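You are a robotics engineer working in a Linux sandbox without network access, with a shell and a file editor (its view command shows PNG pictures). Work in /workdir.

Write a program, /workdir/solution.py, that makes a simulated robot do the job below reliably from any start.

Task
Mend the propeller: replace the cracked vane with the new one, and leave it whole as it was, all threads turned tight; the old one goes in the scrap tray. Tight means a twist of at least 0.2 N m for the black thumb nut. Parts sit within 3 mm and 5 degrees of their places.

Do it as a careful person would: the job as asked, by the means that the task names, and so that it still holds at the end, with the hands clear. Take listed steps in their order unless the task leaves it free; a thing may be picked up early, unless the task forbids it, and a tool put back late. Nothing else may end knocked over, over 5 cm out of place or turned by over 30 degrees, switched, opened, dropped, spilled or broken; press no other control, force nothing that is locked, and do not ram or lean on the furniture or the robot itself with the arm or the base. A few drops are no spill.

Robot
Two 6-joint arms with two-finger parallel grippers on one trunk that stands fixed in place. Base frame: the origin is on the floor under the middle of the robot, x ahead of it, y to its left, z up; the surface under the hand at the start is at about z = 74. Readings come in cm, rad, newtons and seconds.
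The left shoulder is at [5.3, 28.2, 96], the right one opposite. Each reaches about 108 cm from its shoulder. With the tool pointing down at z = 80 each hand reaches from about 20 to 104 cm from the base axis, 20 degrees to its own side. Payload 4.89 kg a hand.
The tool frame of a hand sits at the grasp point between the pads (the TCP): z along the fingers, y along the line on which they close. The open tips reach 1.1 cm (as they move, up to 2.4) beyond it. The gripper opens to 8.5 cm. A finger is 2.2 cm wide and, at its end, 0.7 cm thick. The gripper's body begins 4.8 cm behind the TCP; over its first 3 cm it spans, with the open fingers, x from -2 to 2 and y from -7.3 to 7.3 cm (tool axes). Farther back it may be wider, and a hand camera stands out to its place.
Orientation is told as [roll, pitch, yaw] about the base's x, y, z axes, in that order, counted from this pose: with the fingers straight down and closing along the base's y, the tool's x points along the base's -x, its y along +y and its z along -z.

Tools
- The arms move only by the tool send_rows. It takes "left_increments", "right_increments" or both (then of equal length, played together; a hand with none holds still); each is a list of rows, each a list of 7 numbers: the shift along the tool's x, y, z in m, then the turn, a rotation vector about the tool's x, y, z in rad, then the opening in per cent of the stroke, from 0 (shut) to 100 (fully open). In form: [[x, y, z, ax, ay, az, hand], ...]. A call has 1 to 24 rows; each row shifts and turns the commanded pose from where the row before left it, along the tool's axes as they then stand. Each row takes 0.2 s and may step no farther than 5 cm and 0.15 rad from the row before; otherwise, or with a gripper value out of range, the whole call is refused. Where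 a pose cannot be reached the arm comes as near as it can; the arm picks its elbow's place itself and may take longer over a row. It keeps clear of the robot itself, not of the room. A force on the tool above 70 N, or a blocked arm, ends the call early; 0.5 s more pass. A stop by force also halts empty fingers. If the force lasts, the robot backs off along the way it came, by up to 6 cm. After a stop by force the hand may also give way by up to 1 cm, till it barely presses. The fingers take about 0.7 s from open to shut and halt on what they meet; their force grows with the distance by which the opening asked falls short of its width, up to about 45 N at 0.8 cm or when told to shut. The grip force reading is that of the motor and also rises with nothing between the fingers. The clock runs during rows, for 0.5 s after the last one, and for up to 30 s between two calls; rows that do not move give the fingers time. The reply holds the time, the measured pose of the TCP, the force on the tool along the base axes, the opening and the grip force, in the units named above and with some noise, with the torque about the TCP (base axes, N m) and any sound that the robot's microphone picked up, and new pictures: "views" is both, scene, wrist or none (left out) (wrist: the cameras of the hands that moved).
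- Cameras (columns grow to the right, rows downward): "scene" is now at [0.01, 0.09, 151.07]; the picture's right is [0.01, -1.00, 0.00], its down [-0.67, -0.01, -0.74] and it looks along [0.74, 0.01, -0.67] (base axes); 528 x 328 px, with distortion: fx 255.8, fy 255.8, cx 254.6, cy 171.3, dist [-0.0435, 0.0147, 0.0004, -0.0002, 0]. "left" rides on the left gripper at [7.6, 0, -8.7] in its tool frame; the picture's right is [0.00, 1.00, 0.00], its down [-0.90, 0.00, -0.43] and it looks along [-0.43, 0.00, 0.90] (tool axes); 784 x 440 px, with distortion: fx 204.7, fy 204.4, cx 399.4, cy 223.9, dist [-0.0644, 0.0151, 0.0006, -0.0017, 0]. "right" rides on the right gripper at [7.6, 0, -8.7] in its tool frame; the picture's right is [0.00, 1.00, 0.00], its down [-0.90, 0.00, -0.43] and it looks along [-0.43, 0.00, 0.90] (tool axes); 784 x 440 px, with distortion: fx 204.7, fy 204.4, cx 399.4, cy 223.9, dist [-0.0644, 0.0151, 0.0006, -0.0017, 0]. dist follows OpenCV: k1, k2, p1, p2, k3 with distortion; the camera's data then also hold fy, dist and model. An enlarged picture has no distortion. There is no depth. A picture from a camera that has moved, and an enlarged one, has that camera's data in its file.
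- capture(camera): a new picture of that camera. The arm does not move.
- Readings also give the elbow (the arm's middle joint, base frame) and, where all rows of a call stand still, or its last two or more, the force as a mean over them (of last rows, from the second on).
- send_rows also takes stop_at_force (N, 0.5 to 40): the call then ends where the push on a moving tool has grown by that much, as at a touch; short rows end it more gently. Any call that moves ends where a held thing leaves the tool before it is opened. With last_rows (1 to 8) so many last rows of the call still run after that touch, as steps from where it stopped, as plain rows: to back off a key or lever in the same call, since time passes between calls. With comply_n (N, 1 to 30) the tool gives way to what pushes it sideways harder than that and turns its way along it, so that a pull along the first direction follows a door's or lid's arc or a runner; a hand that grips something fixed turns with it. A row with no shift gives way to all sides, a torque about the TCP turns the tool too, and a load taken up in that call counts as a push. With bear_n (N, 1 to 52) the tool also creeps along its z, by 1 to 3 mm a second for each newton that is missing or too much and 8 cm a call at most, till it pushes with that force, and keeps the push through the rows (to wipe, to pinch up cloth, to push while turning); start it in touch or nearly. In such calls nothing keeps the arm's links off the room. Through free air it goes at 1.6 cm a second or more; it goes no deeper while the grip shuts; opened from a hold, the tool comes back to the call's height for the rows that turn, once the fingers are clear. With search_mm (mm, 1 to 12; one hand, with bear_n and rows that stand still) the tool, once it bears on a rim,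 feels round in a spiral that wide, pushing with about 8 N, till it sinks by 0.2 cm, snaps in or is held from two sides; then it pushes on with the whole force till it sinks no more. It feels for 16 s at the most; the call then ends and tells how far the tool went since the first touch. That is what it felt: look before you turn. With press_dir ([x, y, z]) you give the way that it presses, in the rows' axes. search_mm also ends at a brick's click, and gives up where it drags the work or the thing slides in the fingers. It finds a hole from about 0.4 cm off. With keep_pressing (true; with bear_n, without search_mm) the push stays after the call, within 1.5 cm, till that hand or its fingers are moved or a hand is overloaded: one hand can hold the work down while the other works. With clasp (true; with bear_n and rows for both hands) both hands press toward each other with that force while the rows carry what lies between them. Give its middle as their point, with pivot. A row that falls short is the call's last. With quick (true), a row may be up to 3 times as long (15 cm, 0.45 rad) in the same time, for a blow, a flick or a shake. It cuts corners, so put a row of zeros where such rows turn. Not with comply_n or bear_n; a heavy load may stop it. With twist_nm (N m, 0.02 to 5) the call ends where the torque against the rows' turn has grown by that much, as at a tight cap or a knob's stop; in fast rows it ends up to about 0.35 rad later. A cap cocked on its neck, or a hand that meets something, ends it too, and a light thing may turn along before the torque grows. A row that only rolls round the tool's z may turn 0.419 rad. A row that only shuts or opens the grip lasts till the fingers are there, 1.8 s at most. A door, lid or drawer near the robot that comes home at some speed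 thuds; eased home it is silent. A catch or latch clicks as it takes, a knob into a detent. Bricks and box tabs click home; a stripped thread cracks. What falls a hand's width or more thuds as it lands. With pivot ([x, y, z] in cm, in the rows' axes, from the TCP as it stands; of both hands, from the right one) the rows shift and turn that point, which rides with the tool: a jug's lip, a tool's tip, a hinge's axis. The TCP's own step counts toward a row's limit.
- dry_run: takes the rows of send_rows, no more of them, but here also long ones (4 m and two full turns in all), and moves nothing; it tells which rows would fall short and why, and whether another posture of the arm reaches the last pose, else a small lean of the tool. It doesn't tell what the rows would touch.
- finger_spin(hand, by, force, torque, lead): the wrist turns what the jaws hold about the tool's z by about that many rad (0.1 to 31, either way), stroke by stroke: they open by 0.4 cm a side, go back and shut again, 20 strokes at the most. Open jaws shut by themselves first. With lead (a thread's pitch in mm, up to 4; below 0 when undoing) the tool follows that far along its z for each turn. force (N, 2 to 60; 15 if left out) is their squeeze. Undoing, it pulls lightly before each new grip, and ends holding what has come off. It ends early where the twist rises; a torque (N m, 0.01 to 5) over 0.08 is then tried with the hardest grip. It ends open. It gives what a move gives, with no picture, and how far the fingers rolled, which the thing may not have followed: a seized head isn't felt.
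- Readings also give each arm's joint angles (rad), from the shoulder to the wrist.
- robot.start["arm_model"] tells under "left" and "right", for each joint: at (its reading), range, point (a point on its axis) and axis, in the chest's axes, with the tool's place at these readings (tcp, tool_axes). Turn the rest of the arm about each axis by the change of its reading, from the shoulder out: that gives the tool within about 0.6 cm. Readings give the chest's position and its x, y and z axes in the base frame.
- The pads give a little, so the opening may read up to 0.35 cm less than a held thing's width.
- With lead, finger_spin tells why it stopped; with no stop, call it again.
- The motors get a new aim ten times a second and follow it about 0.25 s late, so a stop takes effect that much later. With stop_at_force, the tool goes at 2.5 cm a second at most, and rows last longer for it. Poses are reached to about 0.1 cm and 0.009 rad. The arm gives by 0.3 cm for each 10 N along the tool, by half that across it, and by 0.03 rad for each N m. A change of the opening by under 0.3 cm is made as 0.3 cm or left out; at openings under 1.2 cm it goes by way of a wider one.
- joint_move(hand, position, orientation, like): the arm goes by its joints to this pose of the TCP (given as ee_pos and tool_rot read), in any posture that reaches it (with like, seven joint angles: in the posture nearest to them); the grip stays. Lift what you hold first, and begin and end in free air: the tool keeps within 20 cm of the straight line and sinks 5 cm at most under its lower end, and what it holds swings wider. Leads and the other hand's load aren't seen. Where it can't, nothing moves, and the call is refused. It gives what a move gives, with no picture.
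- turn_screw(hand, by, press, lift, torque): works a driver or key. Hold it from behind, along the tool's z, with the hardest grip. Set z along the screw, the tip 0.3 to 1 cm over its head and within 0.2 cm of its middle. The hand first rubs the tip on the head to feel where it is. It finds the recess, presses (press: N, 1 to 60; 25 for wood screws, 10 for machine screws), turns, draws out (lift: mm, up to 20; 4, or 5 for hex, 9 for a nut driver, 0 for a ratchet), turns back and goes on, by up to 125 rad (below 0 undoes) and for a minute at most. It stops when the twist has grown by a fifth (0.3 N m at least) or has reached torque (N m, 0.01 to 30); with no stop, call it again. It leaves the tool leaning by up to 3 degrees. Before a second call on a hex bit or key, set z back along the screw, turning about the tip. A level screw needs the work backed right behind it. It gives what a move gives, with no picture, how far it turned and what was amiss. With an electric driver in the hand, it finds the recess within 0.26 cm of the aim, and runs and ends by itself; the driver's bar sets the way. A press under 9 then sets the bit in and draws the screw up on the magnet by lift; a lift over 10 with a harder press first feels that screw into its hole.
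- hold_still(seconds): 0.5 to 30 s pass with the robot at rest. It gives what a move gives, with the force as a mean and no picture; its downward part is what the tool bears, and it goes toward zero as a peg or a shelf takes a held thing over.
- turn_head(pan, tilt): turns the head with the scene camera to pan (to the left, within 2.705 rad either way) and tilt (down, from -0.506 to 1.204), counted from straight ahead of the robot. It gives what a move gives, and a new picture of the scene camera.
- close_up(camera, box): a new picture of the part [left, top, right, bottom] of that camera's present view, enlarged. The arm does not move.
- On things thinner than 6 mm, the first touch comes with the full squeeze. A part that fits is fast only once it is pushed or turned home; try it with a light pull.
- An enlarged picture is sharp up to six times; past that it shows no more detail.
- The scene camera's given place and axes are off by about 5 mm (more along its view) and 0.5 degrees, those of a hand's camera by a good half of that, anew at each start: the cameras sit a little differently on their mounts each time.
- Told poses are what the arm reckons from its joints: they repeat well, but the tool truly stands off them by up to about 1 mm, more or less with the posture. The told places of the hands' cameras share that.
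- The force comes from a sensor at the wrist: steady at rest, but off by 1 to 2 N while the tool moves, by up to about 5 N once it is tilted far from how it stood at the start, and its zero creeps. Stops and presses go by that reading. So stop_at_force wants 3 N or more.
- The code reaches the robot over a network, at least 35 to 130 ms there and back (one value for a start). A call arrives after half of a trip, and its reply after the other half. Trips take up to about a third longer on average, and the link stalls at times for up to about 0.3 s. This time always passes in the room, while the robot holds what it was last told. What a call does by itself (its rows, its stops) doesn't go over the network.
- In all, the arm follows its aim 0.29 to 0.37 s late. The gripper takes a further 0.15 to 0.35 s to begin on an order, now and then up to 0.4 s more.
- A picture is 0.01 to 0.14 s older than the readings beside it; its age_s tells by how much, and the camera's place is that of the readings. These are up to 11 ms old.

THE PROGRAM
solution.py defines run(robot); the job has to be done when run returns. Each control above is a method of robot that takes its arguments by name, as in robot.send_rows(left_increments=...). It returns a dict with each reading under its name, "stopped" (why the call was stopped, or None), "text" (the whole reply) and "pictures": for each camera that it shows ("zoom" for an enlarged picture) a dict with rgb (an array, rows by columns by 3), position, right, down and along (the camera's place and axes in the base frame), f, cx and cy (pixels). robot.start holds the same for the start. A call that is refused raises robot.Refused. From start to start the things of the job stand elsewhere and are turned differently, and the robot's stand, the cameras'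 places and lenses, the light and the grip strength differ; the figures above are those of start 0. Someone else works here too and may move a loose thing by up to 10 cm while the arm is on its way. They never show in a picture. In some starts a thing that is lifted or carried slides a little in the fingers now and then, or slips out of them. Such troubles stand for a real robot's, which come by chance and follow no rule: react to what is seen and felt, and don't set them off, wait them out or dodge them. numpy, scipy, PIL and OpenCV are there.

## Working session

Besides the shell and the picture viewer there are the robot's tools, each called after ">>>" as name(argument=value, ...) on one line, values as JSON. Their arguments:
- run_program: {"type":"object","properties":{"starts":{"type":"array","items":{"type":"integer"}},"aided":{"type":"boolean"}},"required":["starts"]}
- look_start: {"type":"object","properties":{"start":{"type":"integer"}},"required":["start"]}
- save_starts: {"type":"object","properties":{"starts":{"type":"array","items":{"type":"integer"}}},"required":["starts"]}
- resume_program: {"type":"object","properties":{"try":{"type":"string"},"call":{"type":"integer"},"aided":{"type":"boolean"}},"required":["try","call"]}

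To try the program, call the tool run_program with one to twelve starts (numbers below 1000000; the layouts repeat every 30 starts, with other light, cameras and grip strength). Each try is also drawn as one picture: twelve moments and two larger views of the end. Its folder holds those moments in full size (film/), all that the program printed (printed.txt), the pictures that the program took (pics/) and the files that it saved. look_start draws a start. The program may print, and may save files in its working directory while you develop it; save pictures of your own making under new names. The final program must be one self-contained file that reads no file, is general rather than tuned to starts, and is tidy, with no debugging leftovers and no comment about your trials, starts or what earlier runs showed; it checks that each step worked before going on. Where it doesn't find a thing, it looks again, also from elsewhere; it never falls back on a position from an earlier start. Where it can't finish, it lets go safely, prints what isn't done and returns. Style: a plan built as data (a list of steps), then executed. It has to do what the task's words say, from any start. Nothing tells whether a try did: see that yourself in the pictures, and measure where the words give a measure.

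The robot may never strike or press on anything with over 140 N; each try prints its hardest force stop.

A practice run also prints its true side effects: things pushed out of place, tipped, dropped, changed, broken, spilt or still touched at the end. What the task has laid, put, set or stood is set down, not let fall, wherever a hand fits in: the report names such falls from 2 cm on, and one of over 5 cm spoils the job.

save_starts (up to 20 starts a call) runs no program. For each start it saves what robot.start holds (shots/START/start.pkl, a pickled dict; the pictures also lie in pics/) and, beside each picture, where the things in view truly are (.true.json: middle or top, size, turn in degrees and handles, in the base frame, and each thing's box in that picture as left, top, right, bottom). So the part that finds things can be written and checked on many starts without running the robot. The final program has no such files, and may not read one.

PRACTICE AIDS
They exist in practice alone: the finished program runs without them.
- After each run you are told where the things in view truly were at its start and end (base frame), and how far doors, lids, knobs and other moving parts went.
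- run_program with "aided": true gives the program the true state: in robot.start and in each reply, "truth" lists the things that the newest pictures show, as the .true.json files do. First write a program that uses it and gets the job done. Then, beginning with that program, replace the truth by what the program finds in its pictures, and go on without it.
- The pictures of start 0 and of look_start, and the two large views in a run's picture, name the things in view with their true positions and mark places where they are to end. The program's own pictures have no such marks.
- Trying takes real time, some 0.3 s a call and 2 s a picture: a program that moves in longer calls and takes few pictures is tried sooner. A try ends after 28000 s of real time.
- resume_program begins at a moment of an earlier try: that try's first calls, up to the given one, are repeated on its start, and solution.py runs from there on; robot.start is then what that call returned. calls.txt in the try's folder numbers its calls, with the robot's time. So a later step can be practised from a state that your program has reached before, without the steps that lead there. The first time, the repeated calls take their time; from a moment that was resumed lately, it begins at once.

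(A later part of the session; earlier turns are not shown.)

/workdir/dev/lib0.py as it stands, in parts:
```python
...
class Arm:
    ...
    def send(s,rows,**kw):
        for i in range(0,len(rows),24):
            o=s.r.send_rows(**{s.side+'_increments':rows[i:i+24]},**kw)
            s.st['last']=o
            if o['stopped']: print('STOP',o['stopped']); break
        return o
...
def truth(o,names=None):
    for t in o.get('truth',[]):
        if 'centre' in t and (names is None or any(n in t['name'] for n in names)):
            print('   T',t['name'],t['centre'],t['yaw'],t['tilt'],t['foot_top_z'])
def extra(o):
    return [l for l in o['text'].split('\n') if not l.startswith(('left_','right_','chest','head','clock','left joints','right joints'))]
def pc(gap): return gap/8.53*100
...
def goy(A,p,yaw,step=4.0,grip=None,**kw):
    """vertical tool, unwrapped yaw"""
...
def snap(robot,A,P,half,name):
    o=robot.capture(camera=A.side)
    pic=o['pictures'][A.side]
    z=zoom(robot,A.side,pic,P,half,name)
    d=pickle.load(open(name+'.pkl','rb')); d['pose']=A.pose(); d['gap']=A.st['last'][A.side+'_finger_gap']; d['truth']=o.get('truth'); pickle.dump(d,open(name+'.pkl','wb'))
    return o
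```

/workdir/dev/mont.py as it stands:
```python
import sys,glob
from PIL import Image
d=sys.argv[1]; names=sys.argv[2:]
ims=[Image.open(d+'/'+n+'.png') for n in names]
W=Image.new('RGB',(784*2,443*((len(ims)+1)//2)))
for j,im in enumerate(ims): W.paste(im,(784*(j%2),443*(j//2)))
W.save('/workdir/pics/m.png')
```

View /workdir/pics/m1.png

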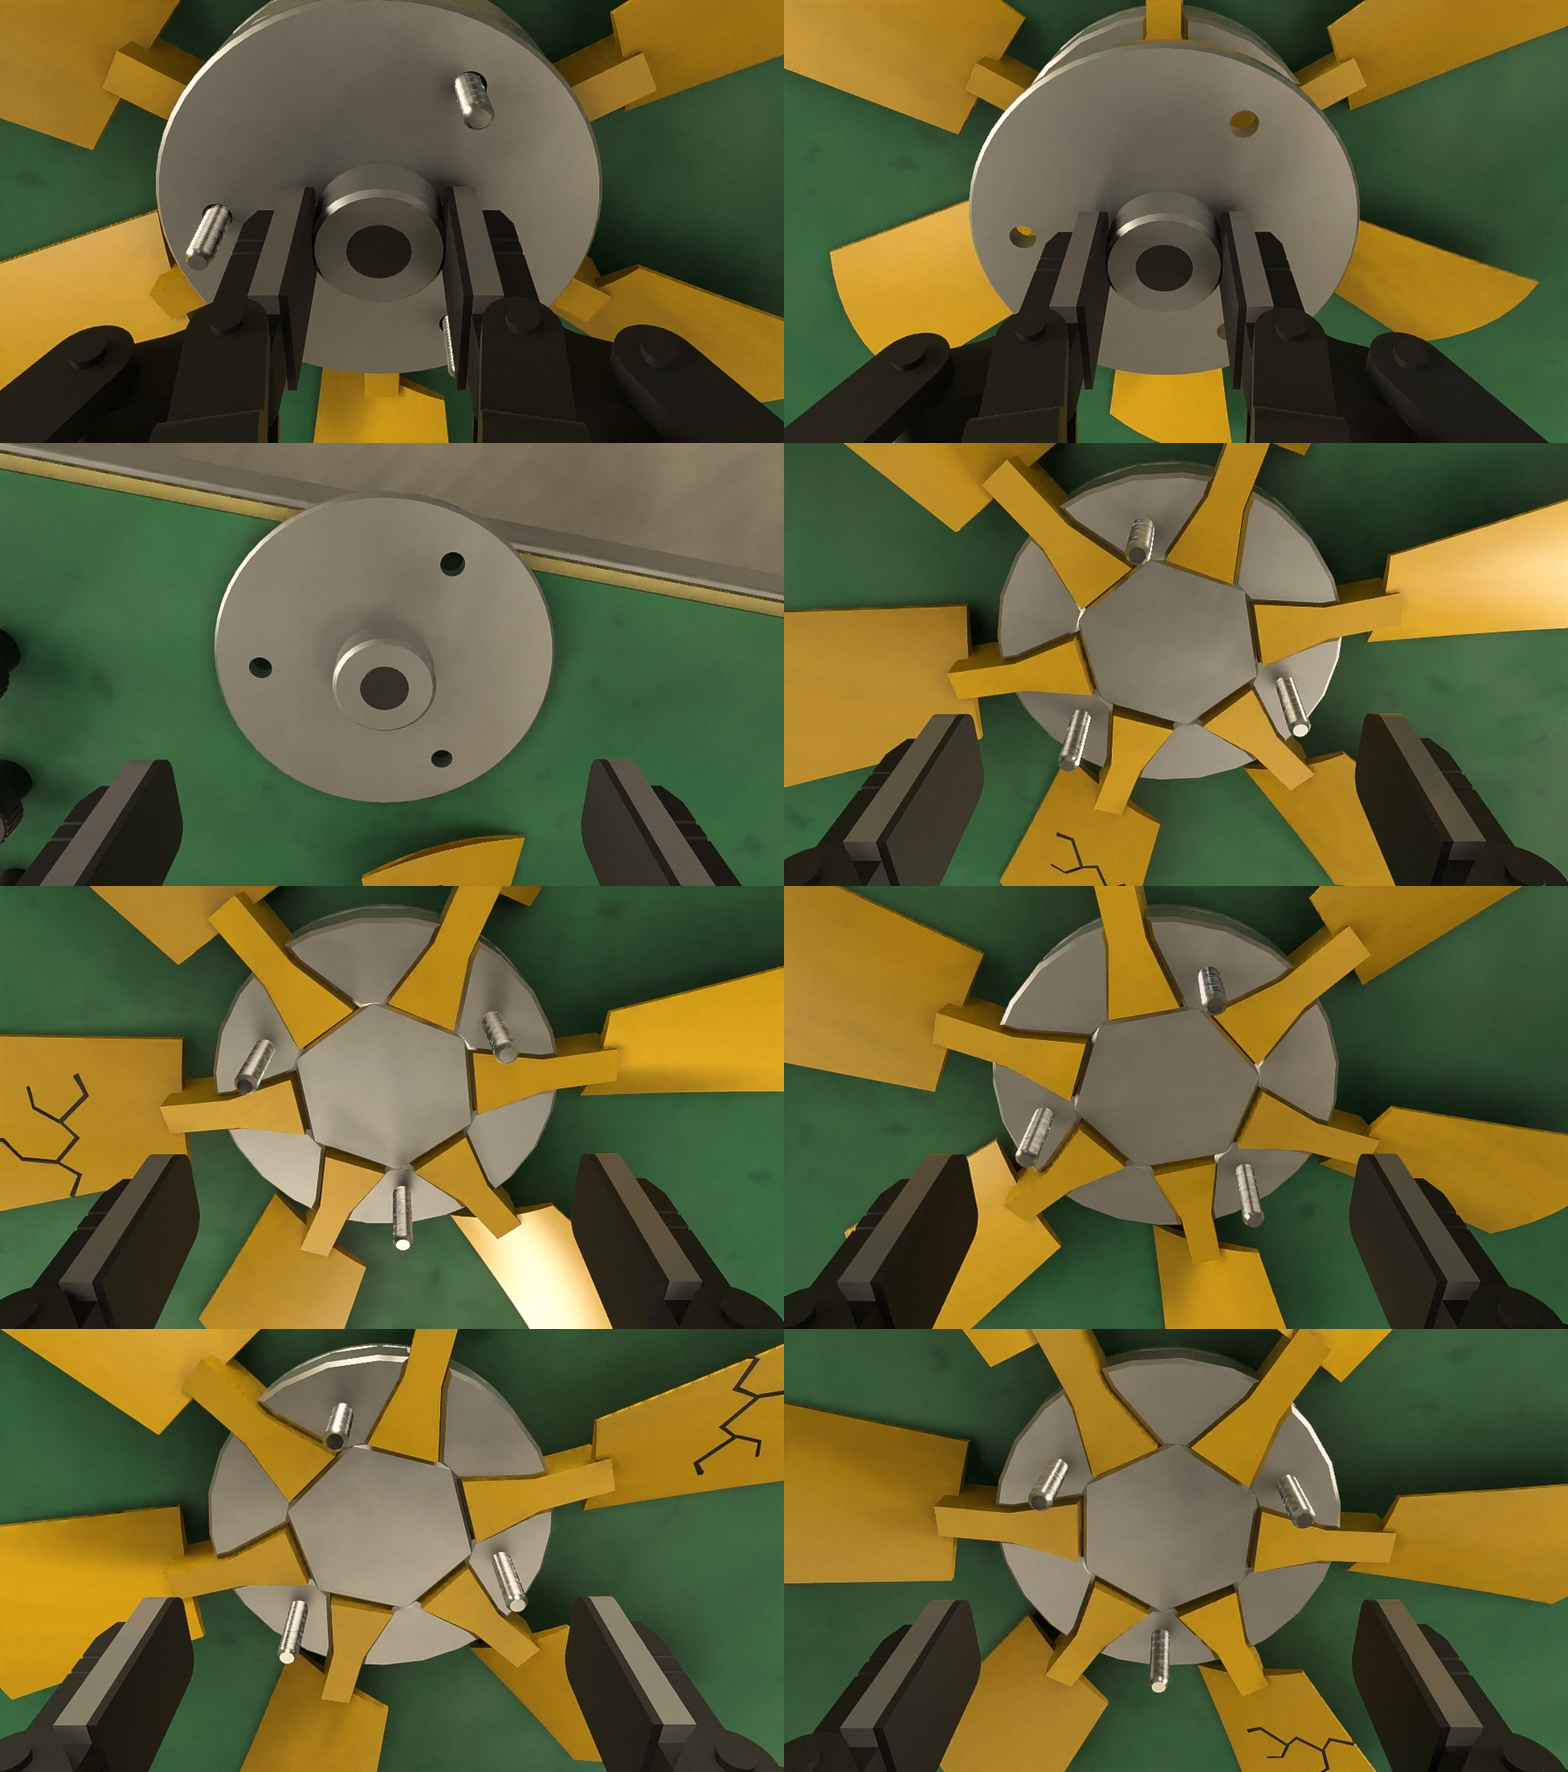

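View /workdir/pics/m.png

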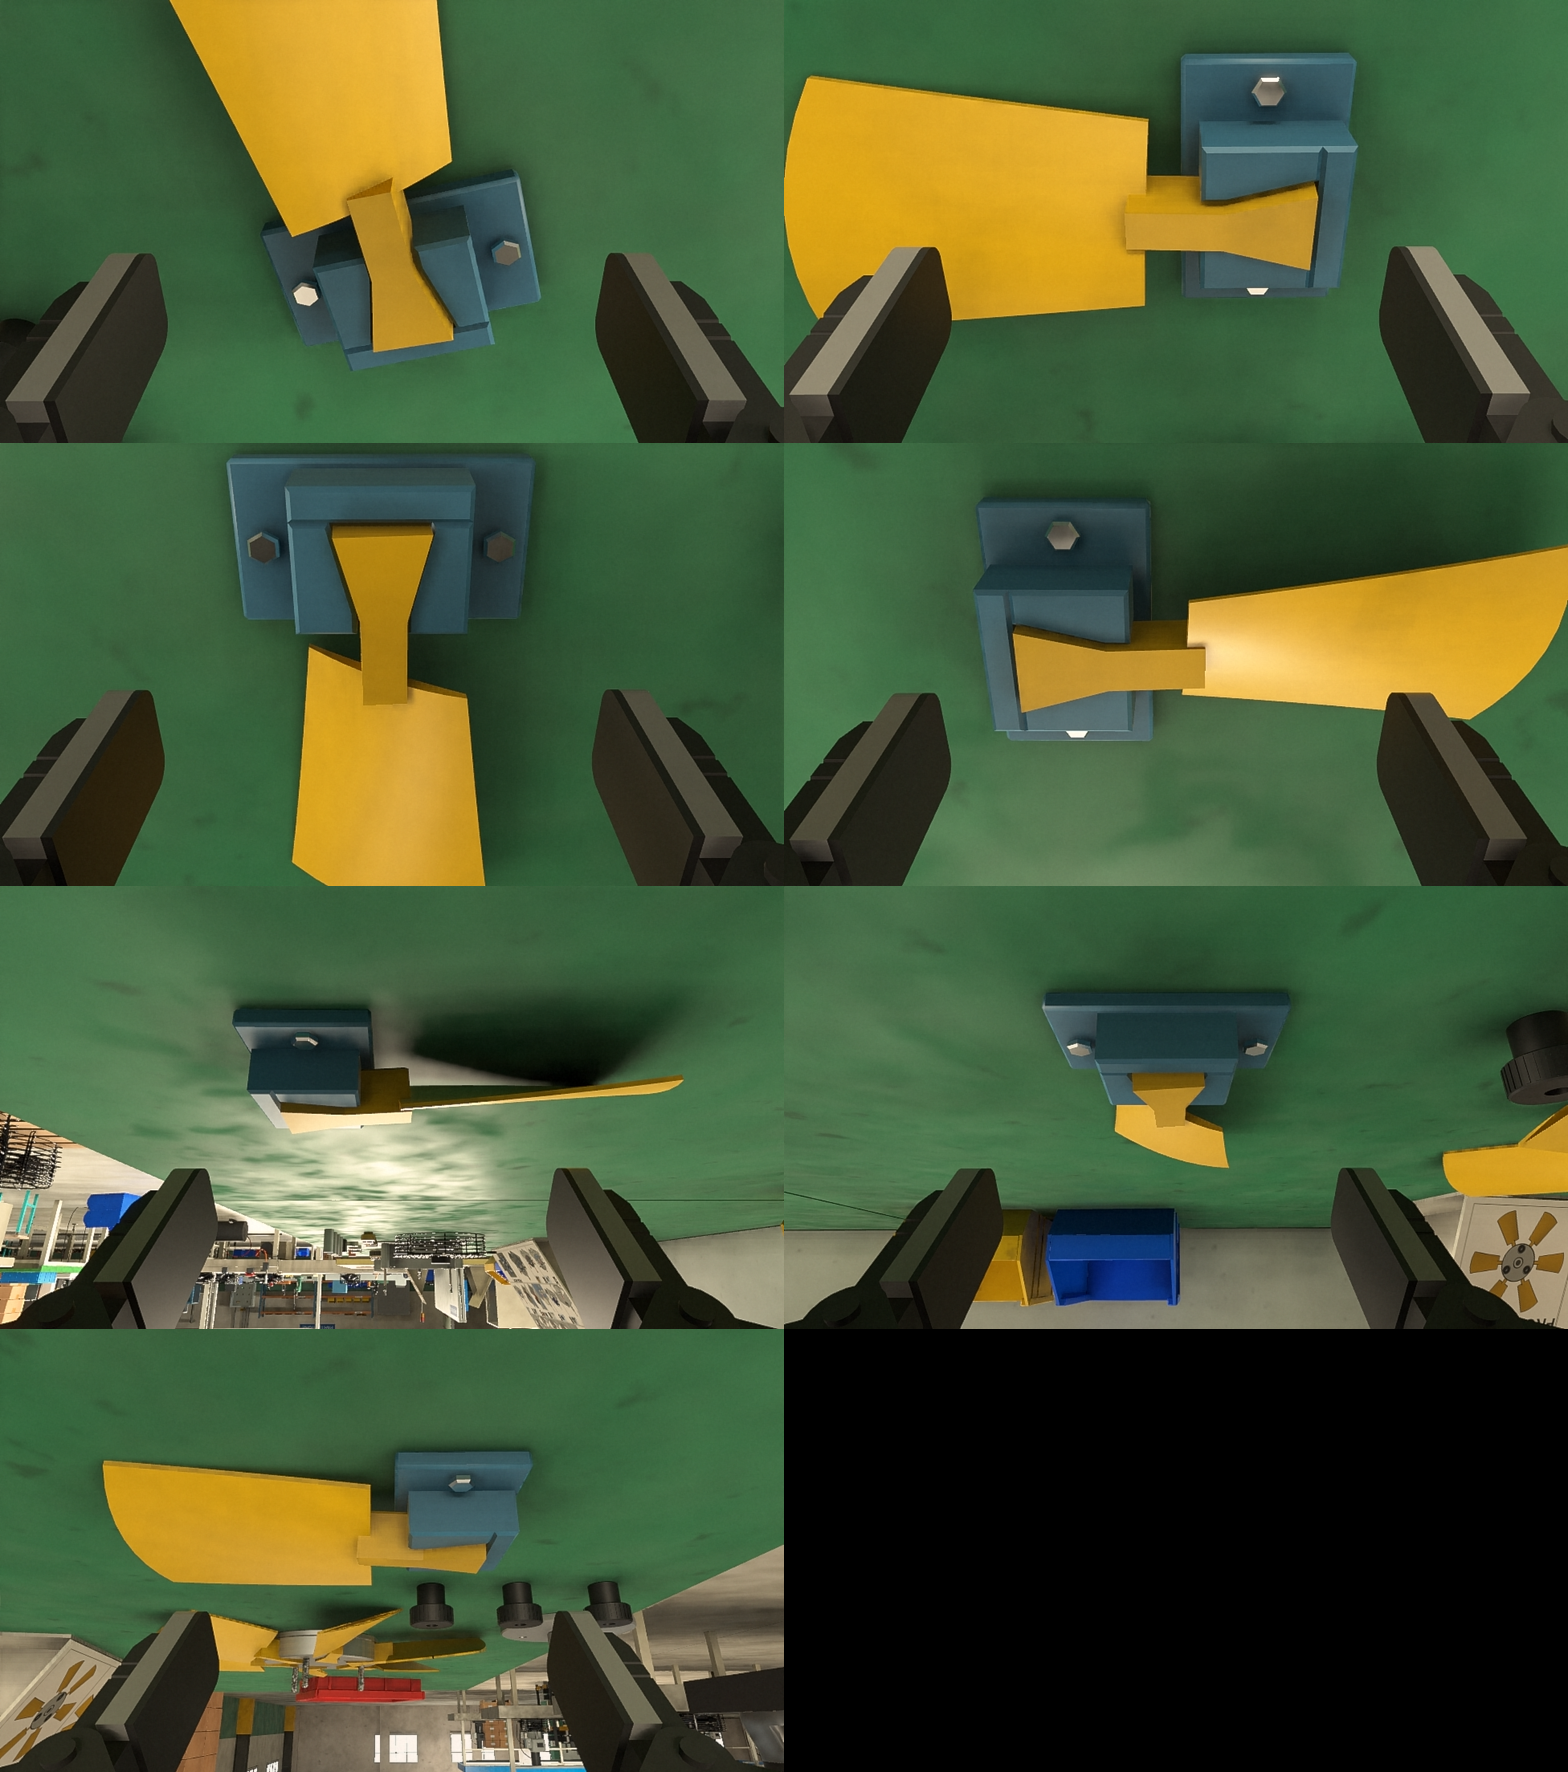

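```bash
cd /workdir; cat > dev/ba.py <<'EOF'
import pickle,numpy as np,sys
from scipy.optimize import least_squares
from scipy.spatial.transform import Rotation as Rot
d='runs/008_start0/'
obs={
'nv2':dict(A=(333,97),B=(433,95),C=(360,183),D=(408,182),E=(363,262),F=(407,261),G=(309,204),H=(467,254),I=(292,418),b1=(262,105),b2=(500,105)),
'nv1':dict(A=(533,193),B=(526,270),C=(440,208),D=(437,251),E=(342,210),F=(342,250),G=(364,121),H=(360,305),I=(22,77),b1=(484,94),nb=(364,176)),
'nv3':dict(B=(230,197),A=(237,269),D=(326,208),C=(328,248),F=(421,206),E=(421,245),H=(404,158),G=(398,250),I=(686,276),b2=(278,94)),
'nv0':dict(A=(453,340),B=(374,352),E=(394,195),F=(349,205),G=(452,161),H=(293,237),b1=(508,253),b2=(306,296)),
'ns1':dict(A=(348,204),B=(419,203),I=(331,245),J=(444,281),G=(332,219),H=(438,243),E=(373,240),F=(400,240)),
'ns2':dict(I=(104,133),G=(371,156),H=(371,256),J=(172,252),E=(357,223),F=(358,237),A=(486,231),B=(476,244),nb=(371,183)),
'ns0':dict(I=(683,192),E=(412,236),A=(291,248),G=(401,223)),
}
cams={k:pickle.load(open(d+k+'.pkl','rb')) for k in obs}
names=sorted({n for o in obs.values() for n in o})
def cam(c,x):
    M=np.stack([c['right'],c['down'],c['along']],1)
    return c['position']+M@x[:3], M@Rot.from_rotvec(x[3:6]).as_matrix()
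def res(x):
    P=dict(zip(names,x[6:].reshape(-1,3))); r=[]
    for k,o in obs.items():
        c=cams[k]; p,M=cam(c,x)
        for n,uv in o.items():
            q=(P[n]-p)@M; r+=[c['cx']+c['f']*q[0]/q[2]-uv[0], c['cy']+c['f']*q[1]/q[2]-uv[1]]
    return np.r_[r,x[:3]/0.3,x[3:6]/0.005]
x0=np.r_[np.zeros(6),np.tile([79,-35.5,76],len(names))]
s=least_squares(res,x0,loss='soft_l1'); print(s.x[:6].round(4))
for n,p in zip(names,s.x[6:].reshape(-1,3)): print(n,p.round(2))
r=res(s.x); i=0
for k,o in obs.items():
    print(k,{n:r[i+2*j:i+2*j+2].round(1).tolist() for j,n in enumerate(o)}); i+=2*len(o)
EOF
python3 dev/ba.py
```

```text
[ 0.1456 -0.     -0.0151 -0.0014  0.0052 -0.0014]
A [ 75.23 -36.46  76.48]
B [ 75.23 -34.49  76.42]
C [ 77.27 -36.    76.24]
D [ 77.26 -34.93  76.27]
E [ 79.4  -35.95  76.18]
F [ 79.38 -34.92  76.2 ]
G [ 78.93 -37.37  74.41]
H [ 78.99 -33.59  76.48]
I [ 87.01 -38.36  73.99]
J [ 87.07 -32.48  75.99]
b1 [ 76.14 -38.24  74.73]
b2 [ 76.1  -32.8   74.75]
nb [ 78.96 -35.97  74.58]
nv2 {'A': [-0.2, -0.6], 'B': [-1.1, 0.3], 'C': [-1.3, -1.6], 'D': [0.4, -0.2], 'E': [-0.5, -0.6], 'F': [0.1, 0.2], 'G': [-0.2, 0.5], 'H': [0.5, 0.1], 'I': [0.8, 1.0], 'b1': [0.5, 1.6], 'b2': [-0.1, 0.3]}
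nv1 {'A': [1.0, 3.6], 'B': [-0.6, -0.1], 'C': [-2.5, 1.8], 'D': [-0.4, -0.2], 'E': [-0.7, 0.5], 'F': [1.8, -0.4], 'G': [0.1, -0.3], 'H': [2.0, -0.9], 'I': [0.7, -0.5], 'b1': [1.3, -3.8], 'nb': [-0.2, -0.0]}
nv3 {'B': [0.1, -2.8], 'A': [1.5, 1.1], 'D': [-0.2, 0.4], 'C': [-0.2, -0.0], 'F': [0.2, 1.3], 'E': [-0.3, 0.5], 'H': [0.9, 0.9], 'G': [0.3, 2.0], 'I': [0.2, -1.6], 'b2': [-0.4, -0.2]}
nv0 {'A': [-0.0, -0.3], 'B': [0.6, 1.3], 'E': [-2.1, -3.6], 'F': [-2.2, -2.5], 'G': [-0.1, -0.1], 'H': [-0.6, -0.4], 'b1': [-0.7, 0.2], 'b2': [0.1, -0.1]}
ns1 {'A': [0.5, 0.0], 'B': [0.3, -0.8], 'I': [-0.3, -1.5], 'J': [0.0, 0.2], 'G': [0.9, -29.8], 'H': [0.6, 1.1], 'E': [-1.5, -0.5], 'F': [0.1, -0.1]}
ns2 {'I': [-2.1, 0.3], 'G': [-0.3, 3.9], 'H': [1.5, -0.6], 'J': [0.0, -0.1], 'E': [0.5, 4.2], 'F': [2.0, 0.3], 'A': [0.5, -0.9], 'B': [0.3, 2.4], 'nb': [0.3, -0.0]}
ns0 {'I': [-92.5, 11.3], 'E': [-1.5, -0.2], 'A': [1.7, -0.2], 'G': [-5.1, -19.5]}
```

```bash
cd /workdir; cat >> dev/lib0.py <<'EOF'
def brief(A,tag):
    o=A.st['last']; s=A.side
    print(tag,'t',o['clock'],'p',o[s+'_ee_pos'],'r',o[s+'_tool_rot'],'F',o[s+'_ft_force'],'T',o[s+'_ft_torque'],'gap',o[s+'_finger_gap'],o[s+'_finger_force'],(o['stopped'] or '')[:60],[e[:100] for e in extra(o) if not e.startswith('stopped in')])
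EOF
cat > dev/e6.py <<'EOF'
def run(robot):
    st={'last':robot.hold_still(seconds=0.5)}
    R=Arm(robot,'right',st); L=Arm(robot,'left',st)
    hub=np.array([84.77,-5.6,77.0])
    y=math.radians(-109+30+90)
    goy(R,[84.72,-5.6,82],y,grip=pc(3.8))
    o=goy(R,[84.72,-5.6,79.7],y,step=1)
    R.grip=0; o=R.send([[0,0,0,0,0,0,0]]*2)
    goy(R,[84.72,-5.6,83],y,step=0.5)
    goy(R,[67,-16.5,83],y); goy(R,[67,-16.5,77.6],y,step=2)
    o=R.send([[0,0,0.001,0,0,0,R.grip]]*24,stop_at_force=4); brief(R,'down')
    R.grip=pc(4); R.send([[0,0,0,0,0,0,R.grip]]*1)
    o=goy(R,[67,-16.5,82],y,grip=pc(5.2))
    th=math.radians(191); d=np.array([math.cos(th),math.sin(th),0])
    G=hub+6.3*d
    goy(R,[G[0],G[1],81],th); o=snap(robot,R,hub+3*d,70,'v0'); truth(o,['cracked','hub'])
    goy(R,[G[0],G[1],76.4],th,step=1); goy(R,[G[0],G[1],76.38],th); brief(R,'down'); o=snap(robot,R,hub+5*d-[0,0,1],70,'v1'); truth(o,['cracked','hub'])
    R.grip=pc(3.7); R.send([[0,0,0,0,0,0,R.grip]]*3); brief(R,'grip'); o=snap(robot,R,hub+5*d-[0,0,1],70,'v2'); truth(o,['cracked','hub'])
    for i in range(4):
        o=R.send([[0,0,-0.002,0,0,0,R.grip]]*3,views='wrist'); brief(R,'lift'); truth(o,['hub','cracked'])
    o=snap(robot,R,hub+5*d,70,'v3')
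    st['last']=robot.hold_still(seconds=8); brief(R,'wait')
    o=snap(robot,R,hub+5*d,70,'v4'); truth(o,['cracked','hub'])
    R.grip=0; R.send([[0,0,0,0,0,0,R.grip]]*3); brief(R,'hard'); 
    st['last']=robot.hold_still(seconds=8); brief(R,'wait')
    o=snap(robot,R,hub+5*d,70,'v5'); truth(o,['cracked','hub'])
    o=R.send([[0,0,0.002,0,0,0,R.grip]]*14,stop_at_force=4); brief(R,'insert'); o=snap(robot,R,hub+5*d-[0,0,1],70,'v6'); truth(o,['cracked','hub'])
    R.grip=pc(5.2); R.send([[0,0,0,0,0,0,R.grip]]*2)
    goy(R,[G[0],G[1],81],th); o=snap(robot,R,hub+3*d,70,'v7'); truth(o,['cracked','hub'])
EOF
cat dev/lib0.py dev/e6.py > solution.py
```

```text
(no output)
```

>>> resume_program(try="007_start0", call=100, aided=true)

```text
start 0: the program ran to its end; ended at 344 s after 40 calls; force stops 0; side effects: none; picture: runs/009_start0/film.png
truly, at the start (base frame, cm): propeller hub middle [85.8, -5.6, 76.3], turned -124.0 degrees; vane middle [80.8, -12.9, 75.5], turned -124.0 degrees; vane middle [89.6, -13.5, 75.5], turned -64.0 degrees; vane middle [94.5, -6.2, 75.5], turned -4.0 degrees; vane middle [90.7, 1.7, 75.5], turned 56.0 degrees; vane middle [81.9, 2.3, 75.5], turned 116.0 degrees; vane middle [81.3, -35.5, 75.4], turned 0.0 degrees; clamp plate middle [85.8, -5.6, 77.2], turned -124.0 degrees; black thumb nut middle [85.5, -9.4, 78.0], turned -124.0 degrees; black thumb nut middle [89.2, -3.9, 78.0], turned -124.0 degrees; black thumb nut middle [82.6, -3.4, 78.0], turned -124.0 degrees; cracked vane middle [77.0, -4.9, 75.5], turned 176.0 degrees; scrap tray top [84.4, 40.5, 74.4], turned -113.0 degrees; scrap tray middle [84.4, 40.5, 75.7], turned -113.0 degrees
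truly, at the end (base frame, cm): propeller hub middle [84.7, -5.1, 76.3], turned -115.0 degrees; vane middle [81.1, -13.1, 75.3], turned -115.0 degrees; vane middle [89.8, -12.2, 75.3], turned -55.0 degrees; vane middle [93.5, -4.2, 75.3], turned 5.0 degrees; vane middle [88.4, 2.9, 75.3], turned 65.0 degrees; vane middle [79.6, 2.1, 75.3], turned 125.0 degrees; vane middle [81.3, -35.5, 75.4], turned 0.0 degrees; clamp plate middle [67.0, -16.5, 75.0], turned -109.0 degrees; black thumb nut middle [76.0, -24.0, 75.1], turned 141.0 degrees; black thumb nut middle [66.0, -24.0, 75.1], turned 137.0 degrees; black thumb nut middle [71.0, -24.0, 75.1], turned 136.0 degrees; cracked vane middle [76.0, -5.9, 75.3], turned -174.0 degrees; scrap tray top [84.4, 40.5, 74.4], turned -113.0 degrees; scrap tray middle [84.4, 40.5, 75.7], turned -113.0 degrees; propeller leaflet middle [120.8, 8.8, 87.3], turned -105.0 degrees
ub [84.8, -5.6, 76.3] -108.0 0 [74.0, 78.6]
   T cracked vane [76.1, -7.4, 75.3] -169.0 4 [73.6, 77.1]
grip t 311.1 p [78.62, -6.77, 76.41] r [-0.002, -0.005, -2.951] F [0.2, -0.6, 0.1] T [0.06, 0.04, 0.0] gap 3.85 4.4  []
   T propeller hub [84.8, -5.6, 76.3] -109.0 0 [74.0, 78.6]
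   T cracked vane [76.1, -7.3, 75.4] -170.0 2 [73.9, 76.9]
lift t 313.1 p [78.62, -6.79, 76.95] r [-0.002, -0.005, -2.951] F [0.0, -0.6, -0.5] T [0.03, 0.0, -0.01] gap 3.67 0.1  []
   T propeller hub [84.8, -5.6, 76.3] -109.0 0 [74.0, 78.6]
   T cracked vane [76.1, -7.3, 75.4] -170.0 2 [73.9, 77.0]
lift t 314.5 p [78.61, -6.79, 77.57] r [0.0, -0.005, -2.951] F [-0.1, -0.3, -0.7] T [0.01, -0.01, -0.01] gap 3.67 0.1  []
   T propeller hub [84.8, -5.6, 76.3] -109.0 0 [74.0, 78.6]
   T cracked vane [76.1, -7.2, 75.4] -170.0 2 [73.9, 76.9]
lift t 315.9 p [78.59, -6.79, 78.15] r [0.0, -0.005, -2.951] F [-0.3, -0.1, -0.6] T [-0.01, -0.03, -0.03] gap 3.67 0.0  []
   T propeller hub [84.8, -5.6, 76.3] -109.0 0 [74.0, 78.6]
   T cracked vane [76.0, -7.2, 75.4] -170.0 2 [73.9, 76.9]
lift t 317.4 p [78.62, -6.82, 78.71] r [0.0, -0.005, -2.951] F [0.3, -0.4, -1.0] T [0.01, -0.05, -0.02] gap 3.67 0.1  []
   T propeller hub [84.8, -5.6, 76.3] -109.0 0 [74.0, 78.6]
   T cracked vane [76.1, -7.2, 75.5] -170.0 2 [74.0, 76.9]
wait t 326.7 p [78.61, -6.81, 78.73] r [0.0, -0.005, -2.951] F [-0.2, 0.0, -0.6] T [-0.02, -0.04, -0.02] gap 3.67 0.5  []
   T propeller hub [84.8, -5.6, 76.3] -109.0 0 [74.0, 78.6]
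   T cracked vane [76.0, -7.2, 75.4] -170.0 2 [73.9, 76.9]
hard t 329.4 p [78.68, -6.85, 79.02] r [-0.005, -0.007, -2.955] F [0.5, -2.4, 4.9] T [0.15, 0.15, -0.1] gap 0.47 42.0  []
wait t 338.0 p [78.69, -6.84, 79.03] r [-0.005, -0.005, -2.954] F [1.1, -1.8, 4.6] T [0.13, 0.14, -0.1] gap 0.43 42.0  []
   T propeller hub [84.7, -5.0, 76.3] -116.0 0 [74.0, 78.6]
   T cracked vane [75.9, -5.6, 75.5] -176.0 4 [73.9, 77.1]
STOP stopped in row 3 (right hand): the force on the tool changed by as much as was asked; the commanded pose now lies on the row's line, as far along as the tool got
insert t 339.9 p [78.69, -6.83, 78.98] r [-0.007, -0.007, -2.953] F [-0.2, -0.2, 0.9] T [0.01, 0.02, -0.01] gap 0.0 36.3 stopped in row 3 (right hand): the force on the tool changed []
   T propeller hub [84.7, -4.8, 76.3] -117.0 0 [74.0, 78.6]
   T cracked vane [75.9, -5.3, 75.3] -177.0 5 [73.5, 77.1]
   T propeller hub [84.7, -5.1, 76.3] -115.0 0 [74.0, 78.6]
   T cracked vane [76.0, -5.9, 75.3] -174.0 5 [73.5, 77.1]
```

```bash
cd /workdir; d=$(ls -d runs/*/ | tail -1); echo $d; tail -2 $d/calls.txt; python3 dev/mont.py $d v0 v1 v2 v3 v4 v5 v6 v7; head -12 $d/printed.txt
```

```text
runs/009_start0/
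139 343.7 s capture
140 343.9 s close_up
STOP stopped in row 7 (right hand): the force on the tool changed by as much as was asked; the commanded pose now lies on the row's line, as far along as the tool got
down t 297.1 p [67.0, -16.47, 77.29] r [0.002, -0.002, 0.194] F [-0.1, 0.1, 0.2] T [0.09, -0.06, -0.02] gap 2.95 44.6 stopped in row 7 (right hand): the force on the tool changed []
   T propeller hub [84.8, -5.6, 76.3] -108.0 0 [74.0, 78.6]
   T cracked vane [76.1, -7.4, 75.3] -169.0 4 [73.6, 77.1]
down t 308.5 p [78.59, -6.75, 76.39] r [0.0, -0.005, -2.951] F [0.2, -0.6, -0.3] T [0.06, 0.03, -0.01] gap 5.15 0.0  []
   T propeller hub [84.8, -5.6, 76.3] -108.0 0 [74.0, 78.6]
   T cracked vane [76.1, -7.4, 75.3] -169.0 4 [73.6, 77.1]
grip t 311.1 p [78.62, -6.77, 76.41] r [-0.002, -0.005, -2.951] F [0.2, -0.6, 0.1] T [0.06, 0.04, 0.0] gap 3.85 4.4  []
   T propeller hub [84.8, -5.6, 76.3] -109.0 0 [74.0, 78.6]
   T cracked vane [76.1, -7.3, 75.4] -170.0 2 [73.9, 76.9]
lift t 313.1 p [78.62, -6.79, 76.95] r [-0.002, -0.005, -2.951] F [0.0, -0.6, -0.5] T [0.03, 0.0, -0.01] gap 3.67 0.1  []
   T propeller hub [84.8, -5.6, 76.3] -109.0 0 [74.0, 78.6]
```

View /workdir/pics/m.png

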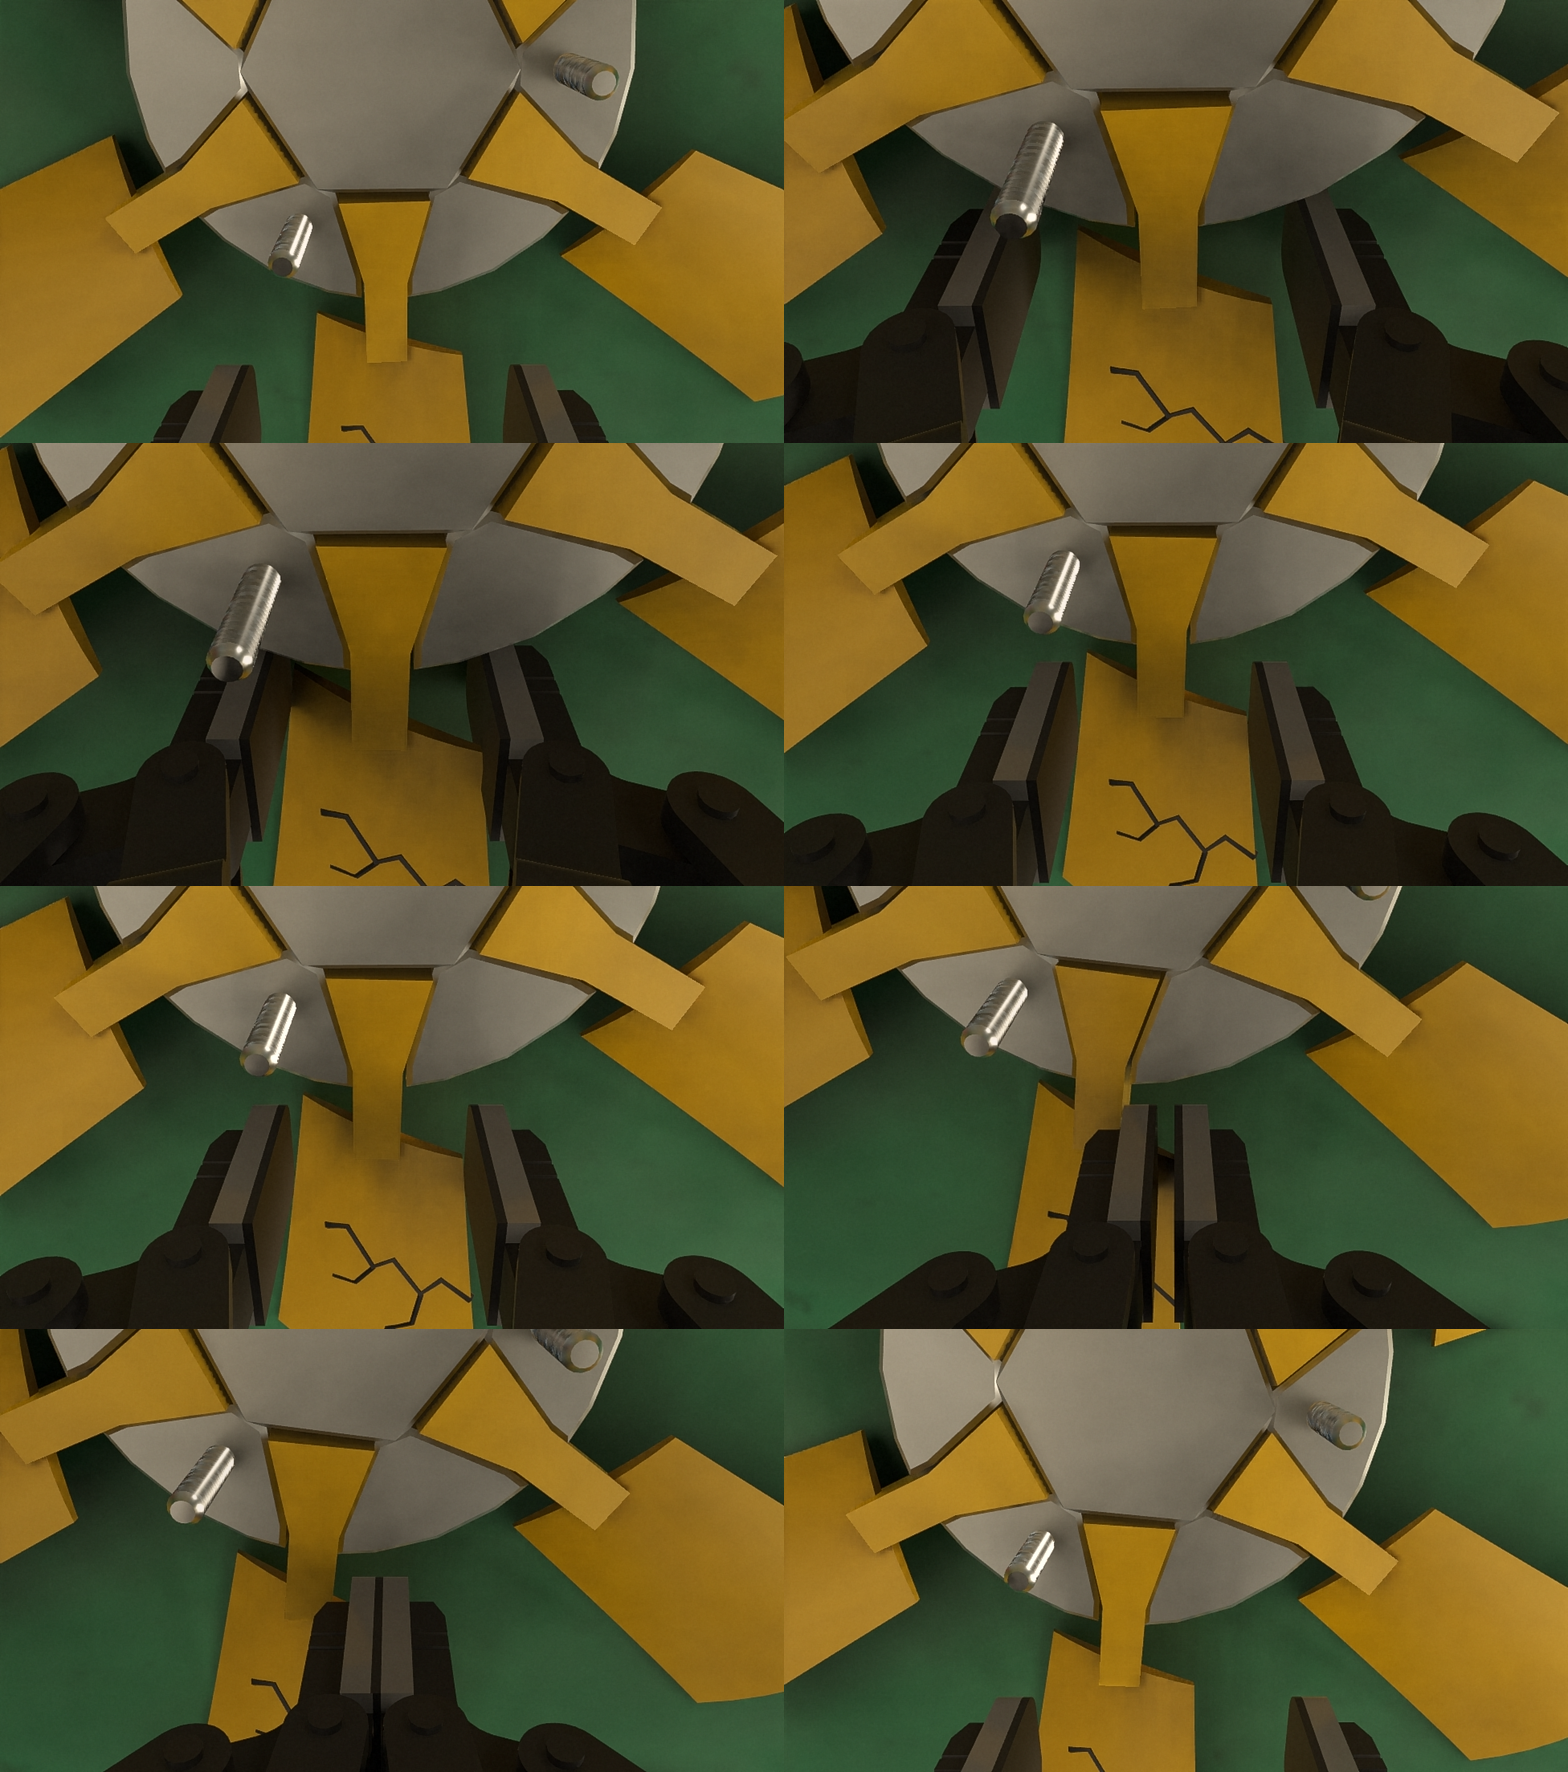

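```bash
cd /workdir; cat >> dev/lib0.py <<'EOF'
def tget(o,name):
    return [t for t in o['truth'] if t['name']==name and 'centre' in t]
def plate_off(robot,R):
    y=math.radians(-109+30+90)
    goy(R,[84.72,-5.6,82],y,grip=pc(3.8))
    o=goy(R,[84.72,-5.6,79.7],y,step=1)
    R.grip=0; o=R.send([[0,0,0,0,0,0,0]]*2)
    goy(R,[84.72,-5.6,83],y,step=0.5)
    goy(R,[67,-16.5,83],y); goy(R,[67,-16.5,77.6],y,step=2)
    o=R.send([[0,0,0.001,0,0,0,R.grip]]*24,stop_at_force=4); brief(R,'down')
    R.grip=pc(4); R.send([[0,0,0,0,0,0,R.grip]]*1)
    o=goy(R,[67,-16.5,82],y,grip=pc(5.2))
EOF
cat > dev/e7.py <<'EOF'
def run(robot):
    st={'last':robot.hold_still(seconds=0.5)}
    R=Arm(robot,'right',st); L=Arm(robot,'left',st)
    plate_off(robot,R)
    o=goy(R,[80,-6,82],3.3,views='wrist')
    for k,(r,cmd) in enumerate([(6.3,3.3),(6.3,0),(8.0,3.6)]):
        h=np.array(tget(o,'propeller hub')[0]['centre']); v=np.array(tget(o,'cracked vane')[0]['centre'])
        th=math.atan2(v[1]-h[1],v[0]-h[0])%(2*math.pi); d=np.array([math.cos(th),math.sin(th),0]); hub=h
        G=hub+r*d
        goy(R,[G[0],G[1],79],th,grip=pc(5.2)); goy(R,[G[0],G[1],76.36],th,step=1); goy(R,[G[0],G[1],76.34],th); brief(R,'down %s %s'%(r,cmd))
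        R.grip=pc(cmd); R.send([[0,0,0,0,0,0,R.grip]]*3); brief(R,'grip'); o=snap(robot,R,hub+5*d-[0,0,1],70,f'v{k}a'); truth(o,['cracked','hub'])
        for i in range(3):
            o=R.send([[0,0,-0.002,0,0,0,R.grip]]*2,views='wrist'); brief(R,'lift'); truth(o,['cracked'])
        st['last']=robot.hold_still(seconds=4); brief(R,'wait')
        o=snap(robot,R,hub+5*d,70,f'v{k}b'); truth(o,['cracked','hub'])
        o=R.send([[0,0,0.002,0,0,0,R.grip]]*7,stop_at_force=4); brief(R,'insert')
        R.grip=pc(5.2); R.send([[0,0,0,0,0,0,R.grip]]*2)
        o=goy(R,[G[0],G[1],82],th,views='wrist'); truth(o,['cracked','hub'])
EOF
cat dev/lib0.py dev/e7.py > solution.py
```

```text
(no output)
```

>>> resume_program(try="007_start0", call=100, aided=true)

```text
start 0: the program ran to its end; ended at 369 s after 56 calls; force stops 0; side effects: none; picture: runs/010_start0/film.png
truly, at the start (base frame, cm): propeller hub middle [85.8, -5.6, 76.3], turned -124.0 degrees; vane middle [80.8, -12.9, 75.5], turned -124.0 degrees; vane middle [89.6, -13.5, 75.5], turned -64.0 degrees; vane middle [94.5, -6.2, 75.5], turned -4.0 degrees; vane middle [90.7, 1.7, 75.5], turned 56.0 degrees; vane middle [81.9, 2.3, 75.5], turned 116.0 degrees; vane middle [81.3, -35.5, 75.4], turned 0.0 degrees; clamp plate middle [85.8, -5.6, 77.2], turned -124.0 degrees; black thumb nut middle [85.5, -9.4, 78.0], turned -124.0 degrees; black thumb nut middle [89.2, -3.9, 78.0], turned -124.0 degrees; black thumb nut middle [82.6, -3.4, 78.0], turned -124.0 degrees; cracked vane middle [77.0, -4.9, 75.5], turned 176.0 degrees; scrap tray top [84.4, 40.5, 74.4], turned -113.0 degrees; scrap tray middle [84.4, 40.5, 75.7], turned -113.0 degrees
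truly, at the end (base frame, cm): propeller hub middle [84.6, -6.1, 76.3], turned -113.0 degrees; vane middle [81.1, -14.2, 75.3], turned -113.0 degrees; vane middle [89.9, -13.2, 75.3], turned -53.0 degrees; vane middle [93.3, -5.1, 75.3], turned 7.0 degrees; vane middle [88.0, 2.0, 75.3], turned 67.0 degrees; vane middle [79.3, 0.9, 75.3], turned 127.0 degrees; vane middle [81.3, -35.5, 75.4], turned 0.0 degrees; clamp plate middle [67.1, -16.5, 75.0], turned -109.0 degrees; black thumb nut middle [76.0, -24.0, 75.1], turned 141.0 degrees; black thumb nut middle [66.0, -24.0, 75.1], turned 137.0 degrees; black thumb nut middle [71.0, -24.0, 75.1], turned 136.0 degrees; cracked vane middle [75.8, -7.2, 75.3], turned -173.0 degrees; scrap tray top [84.4, 40.5, 74.4], turned -113.0 degrees; scrap tray middle [84.4, 40.5, 75.7], turned -113.0 degrees
0 25 [73.1, 83.3]
   T cracked vane [76.1, -7.5, 77.3] -165.0 33 [74.3, 80.2]
STOP stopped in row 3 (right hand): the force on the tool changed by as much as was asked; the commanded pose now lies on the row's line, as far along as the tool got
insert t 343.3 p [78.54, -6.83, 77.57] r [-0.021, 0.002, -2.942] F [-0.5, 1.5, 0.9] T [0.4, 0.09, 0.07] gap 1.8 45.0 stopped in row 3 (right hand): the force on the tool changed []
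   T propeller hub [84.6, -6.3, 76.3] -112.0 0 [74.0, 78.6]
   T cracked vane [75.9, -7.5, 75.3] -172.0 5 [73.5, 77.1]
down 8.0 3.6 t 350.7 p [76.66, -7.4, 76.41] r [0.005, 0.0, -3.006] F [-0.3, -0.3, 0.2] T [0.04, -0.04, 0.0] gap 5.26 0.0  []
STOP stopped in row 3 (right hand): the held thing left the tool; the commanded pose is now the measured one
grip t 353.6 p [76.74, -7.41, 77.05] r [-0.023, 0.005, -3.006] F [-3.8, -2.8, 8.7] T [0.53, 0.11, -0.03] gap 3.24 22.7 stopped in row 3 (right hand): the held thing left the tool; []
   T propeller hub [84.6, -6.2, 76.3] -113.0 0 [74.0, 78.6]
   T cracked vane [75.9, -7.3, 75.3] -172.0 4 [73.6, 77.1]
STOP stopped in row 2 (right hand): the held thing left the tool; the commanded pose is now the measured one
lift t 355.6 p [76.76, -7.3, 77.16] r [-0.005, 0.005, -3.004] F [0.0, -0.7, 2.1] T [0.03, -0.01, 0.0] gap 3.38 2.4 stopped in row 2 (right hand): the held thing left the tool; []
   T cracked vane [75.9, -7.1, 75.4] -174.0 2 [73.9, 76.9]
lift t 357.5 p [76.76, -7.33, 77.53] r [-0.005, 0.003, -3.004] F [-0.3, 0.3, -0.6] T [-0.05, -0.05, -0.03] gap 3.64 0.0  []
   T cracked vane [75.8, -7.1, 75.3] -174.0 4 [73.6, 77.1]
lift t 358.7 p [76.75, -7.32, 77.9] r [-0.005, 0.003, -3.004] F [0.0, -0.4, -0.9] T [0.05, 0.01, -0.02] gap 3.64 0.0  []
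   T cracked vane [75.8, -7.1, 75.4] -174.0 4 [73.7, 77.1]
wait t 363.5 p [76.75, -7.32, 77.9] r [-0.005, 0.003, -3.004] F [-0.1, -0.6, -0.8] T [0.07, 0.0, -0.02] gap 3.64 0.1  []
   T propeller hub [84.6, -6.1, 76.3] -113.0 0 [74.0, 78.6]
   T cracked vane [75.8, -7.1, 75.4] -174.0 4 [73.6, 77.1]
STOP stopped in row 7 (right hand): the force on the tool changed by as much as was asked; the commanded pose now lies on the row's line, as far along as the tool got
insert t 366.2 p [76.78, -7.29, 77.02] r [-0.007, 0.004, -3.004] F [0.0, 0.0, 0.7] T [0.02, -0.01, -0.01] gap 3.64 0.5 stopped in row 7 (right hand): the force on the tool changed []
   T propeller hub [84.6, -6.1, 76.3] -113.0 0 [74.0, 78.6]
   T cracked vane [75.8, -7.2, 75.3] -173.0 5 [73.5, 77.1]
```

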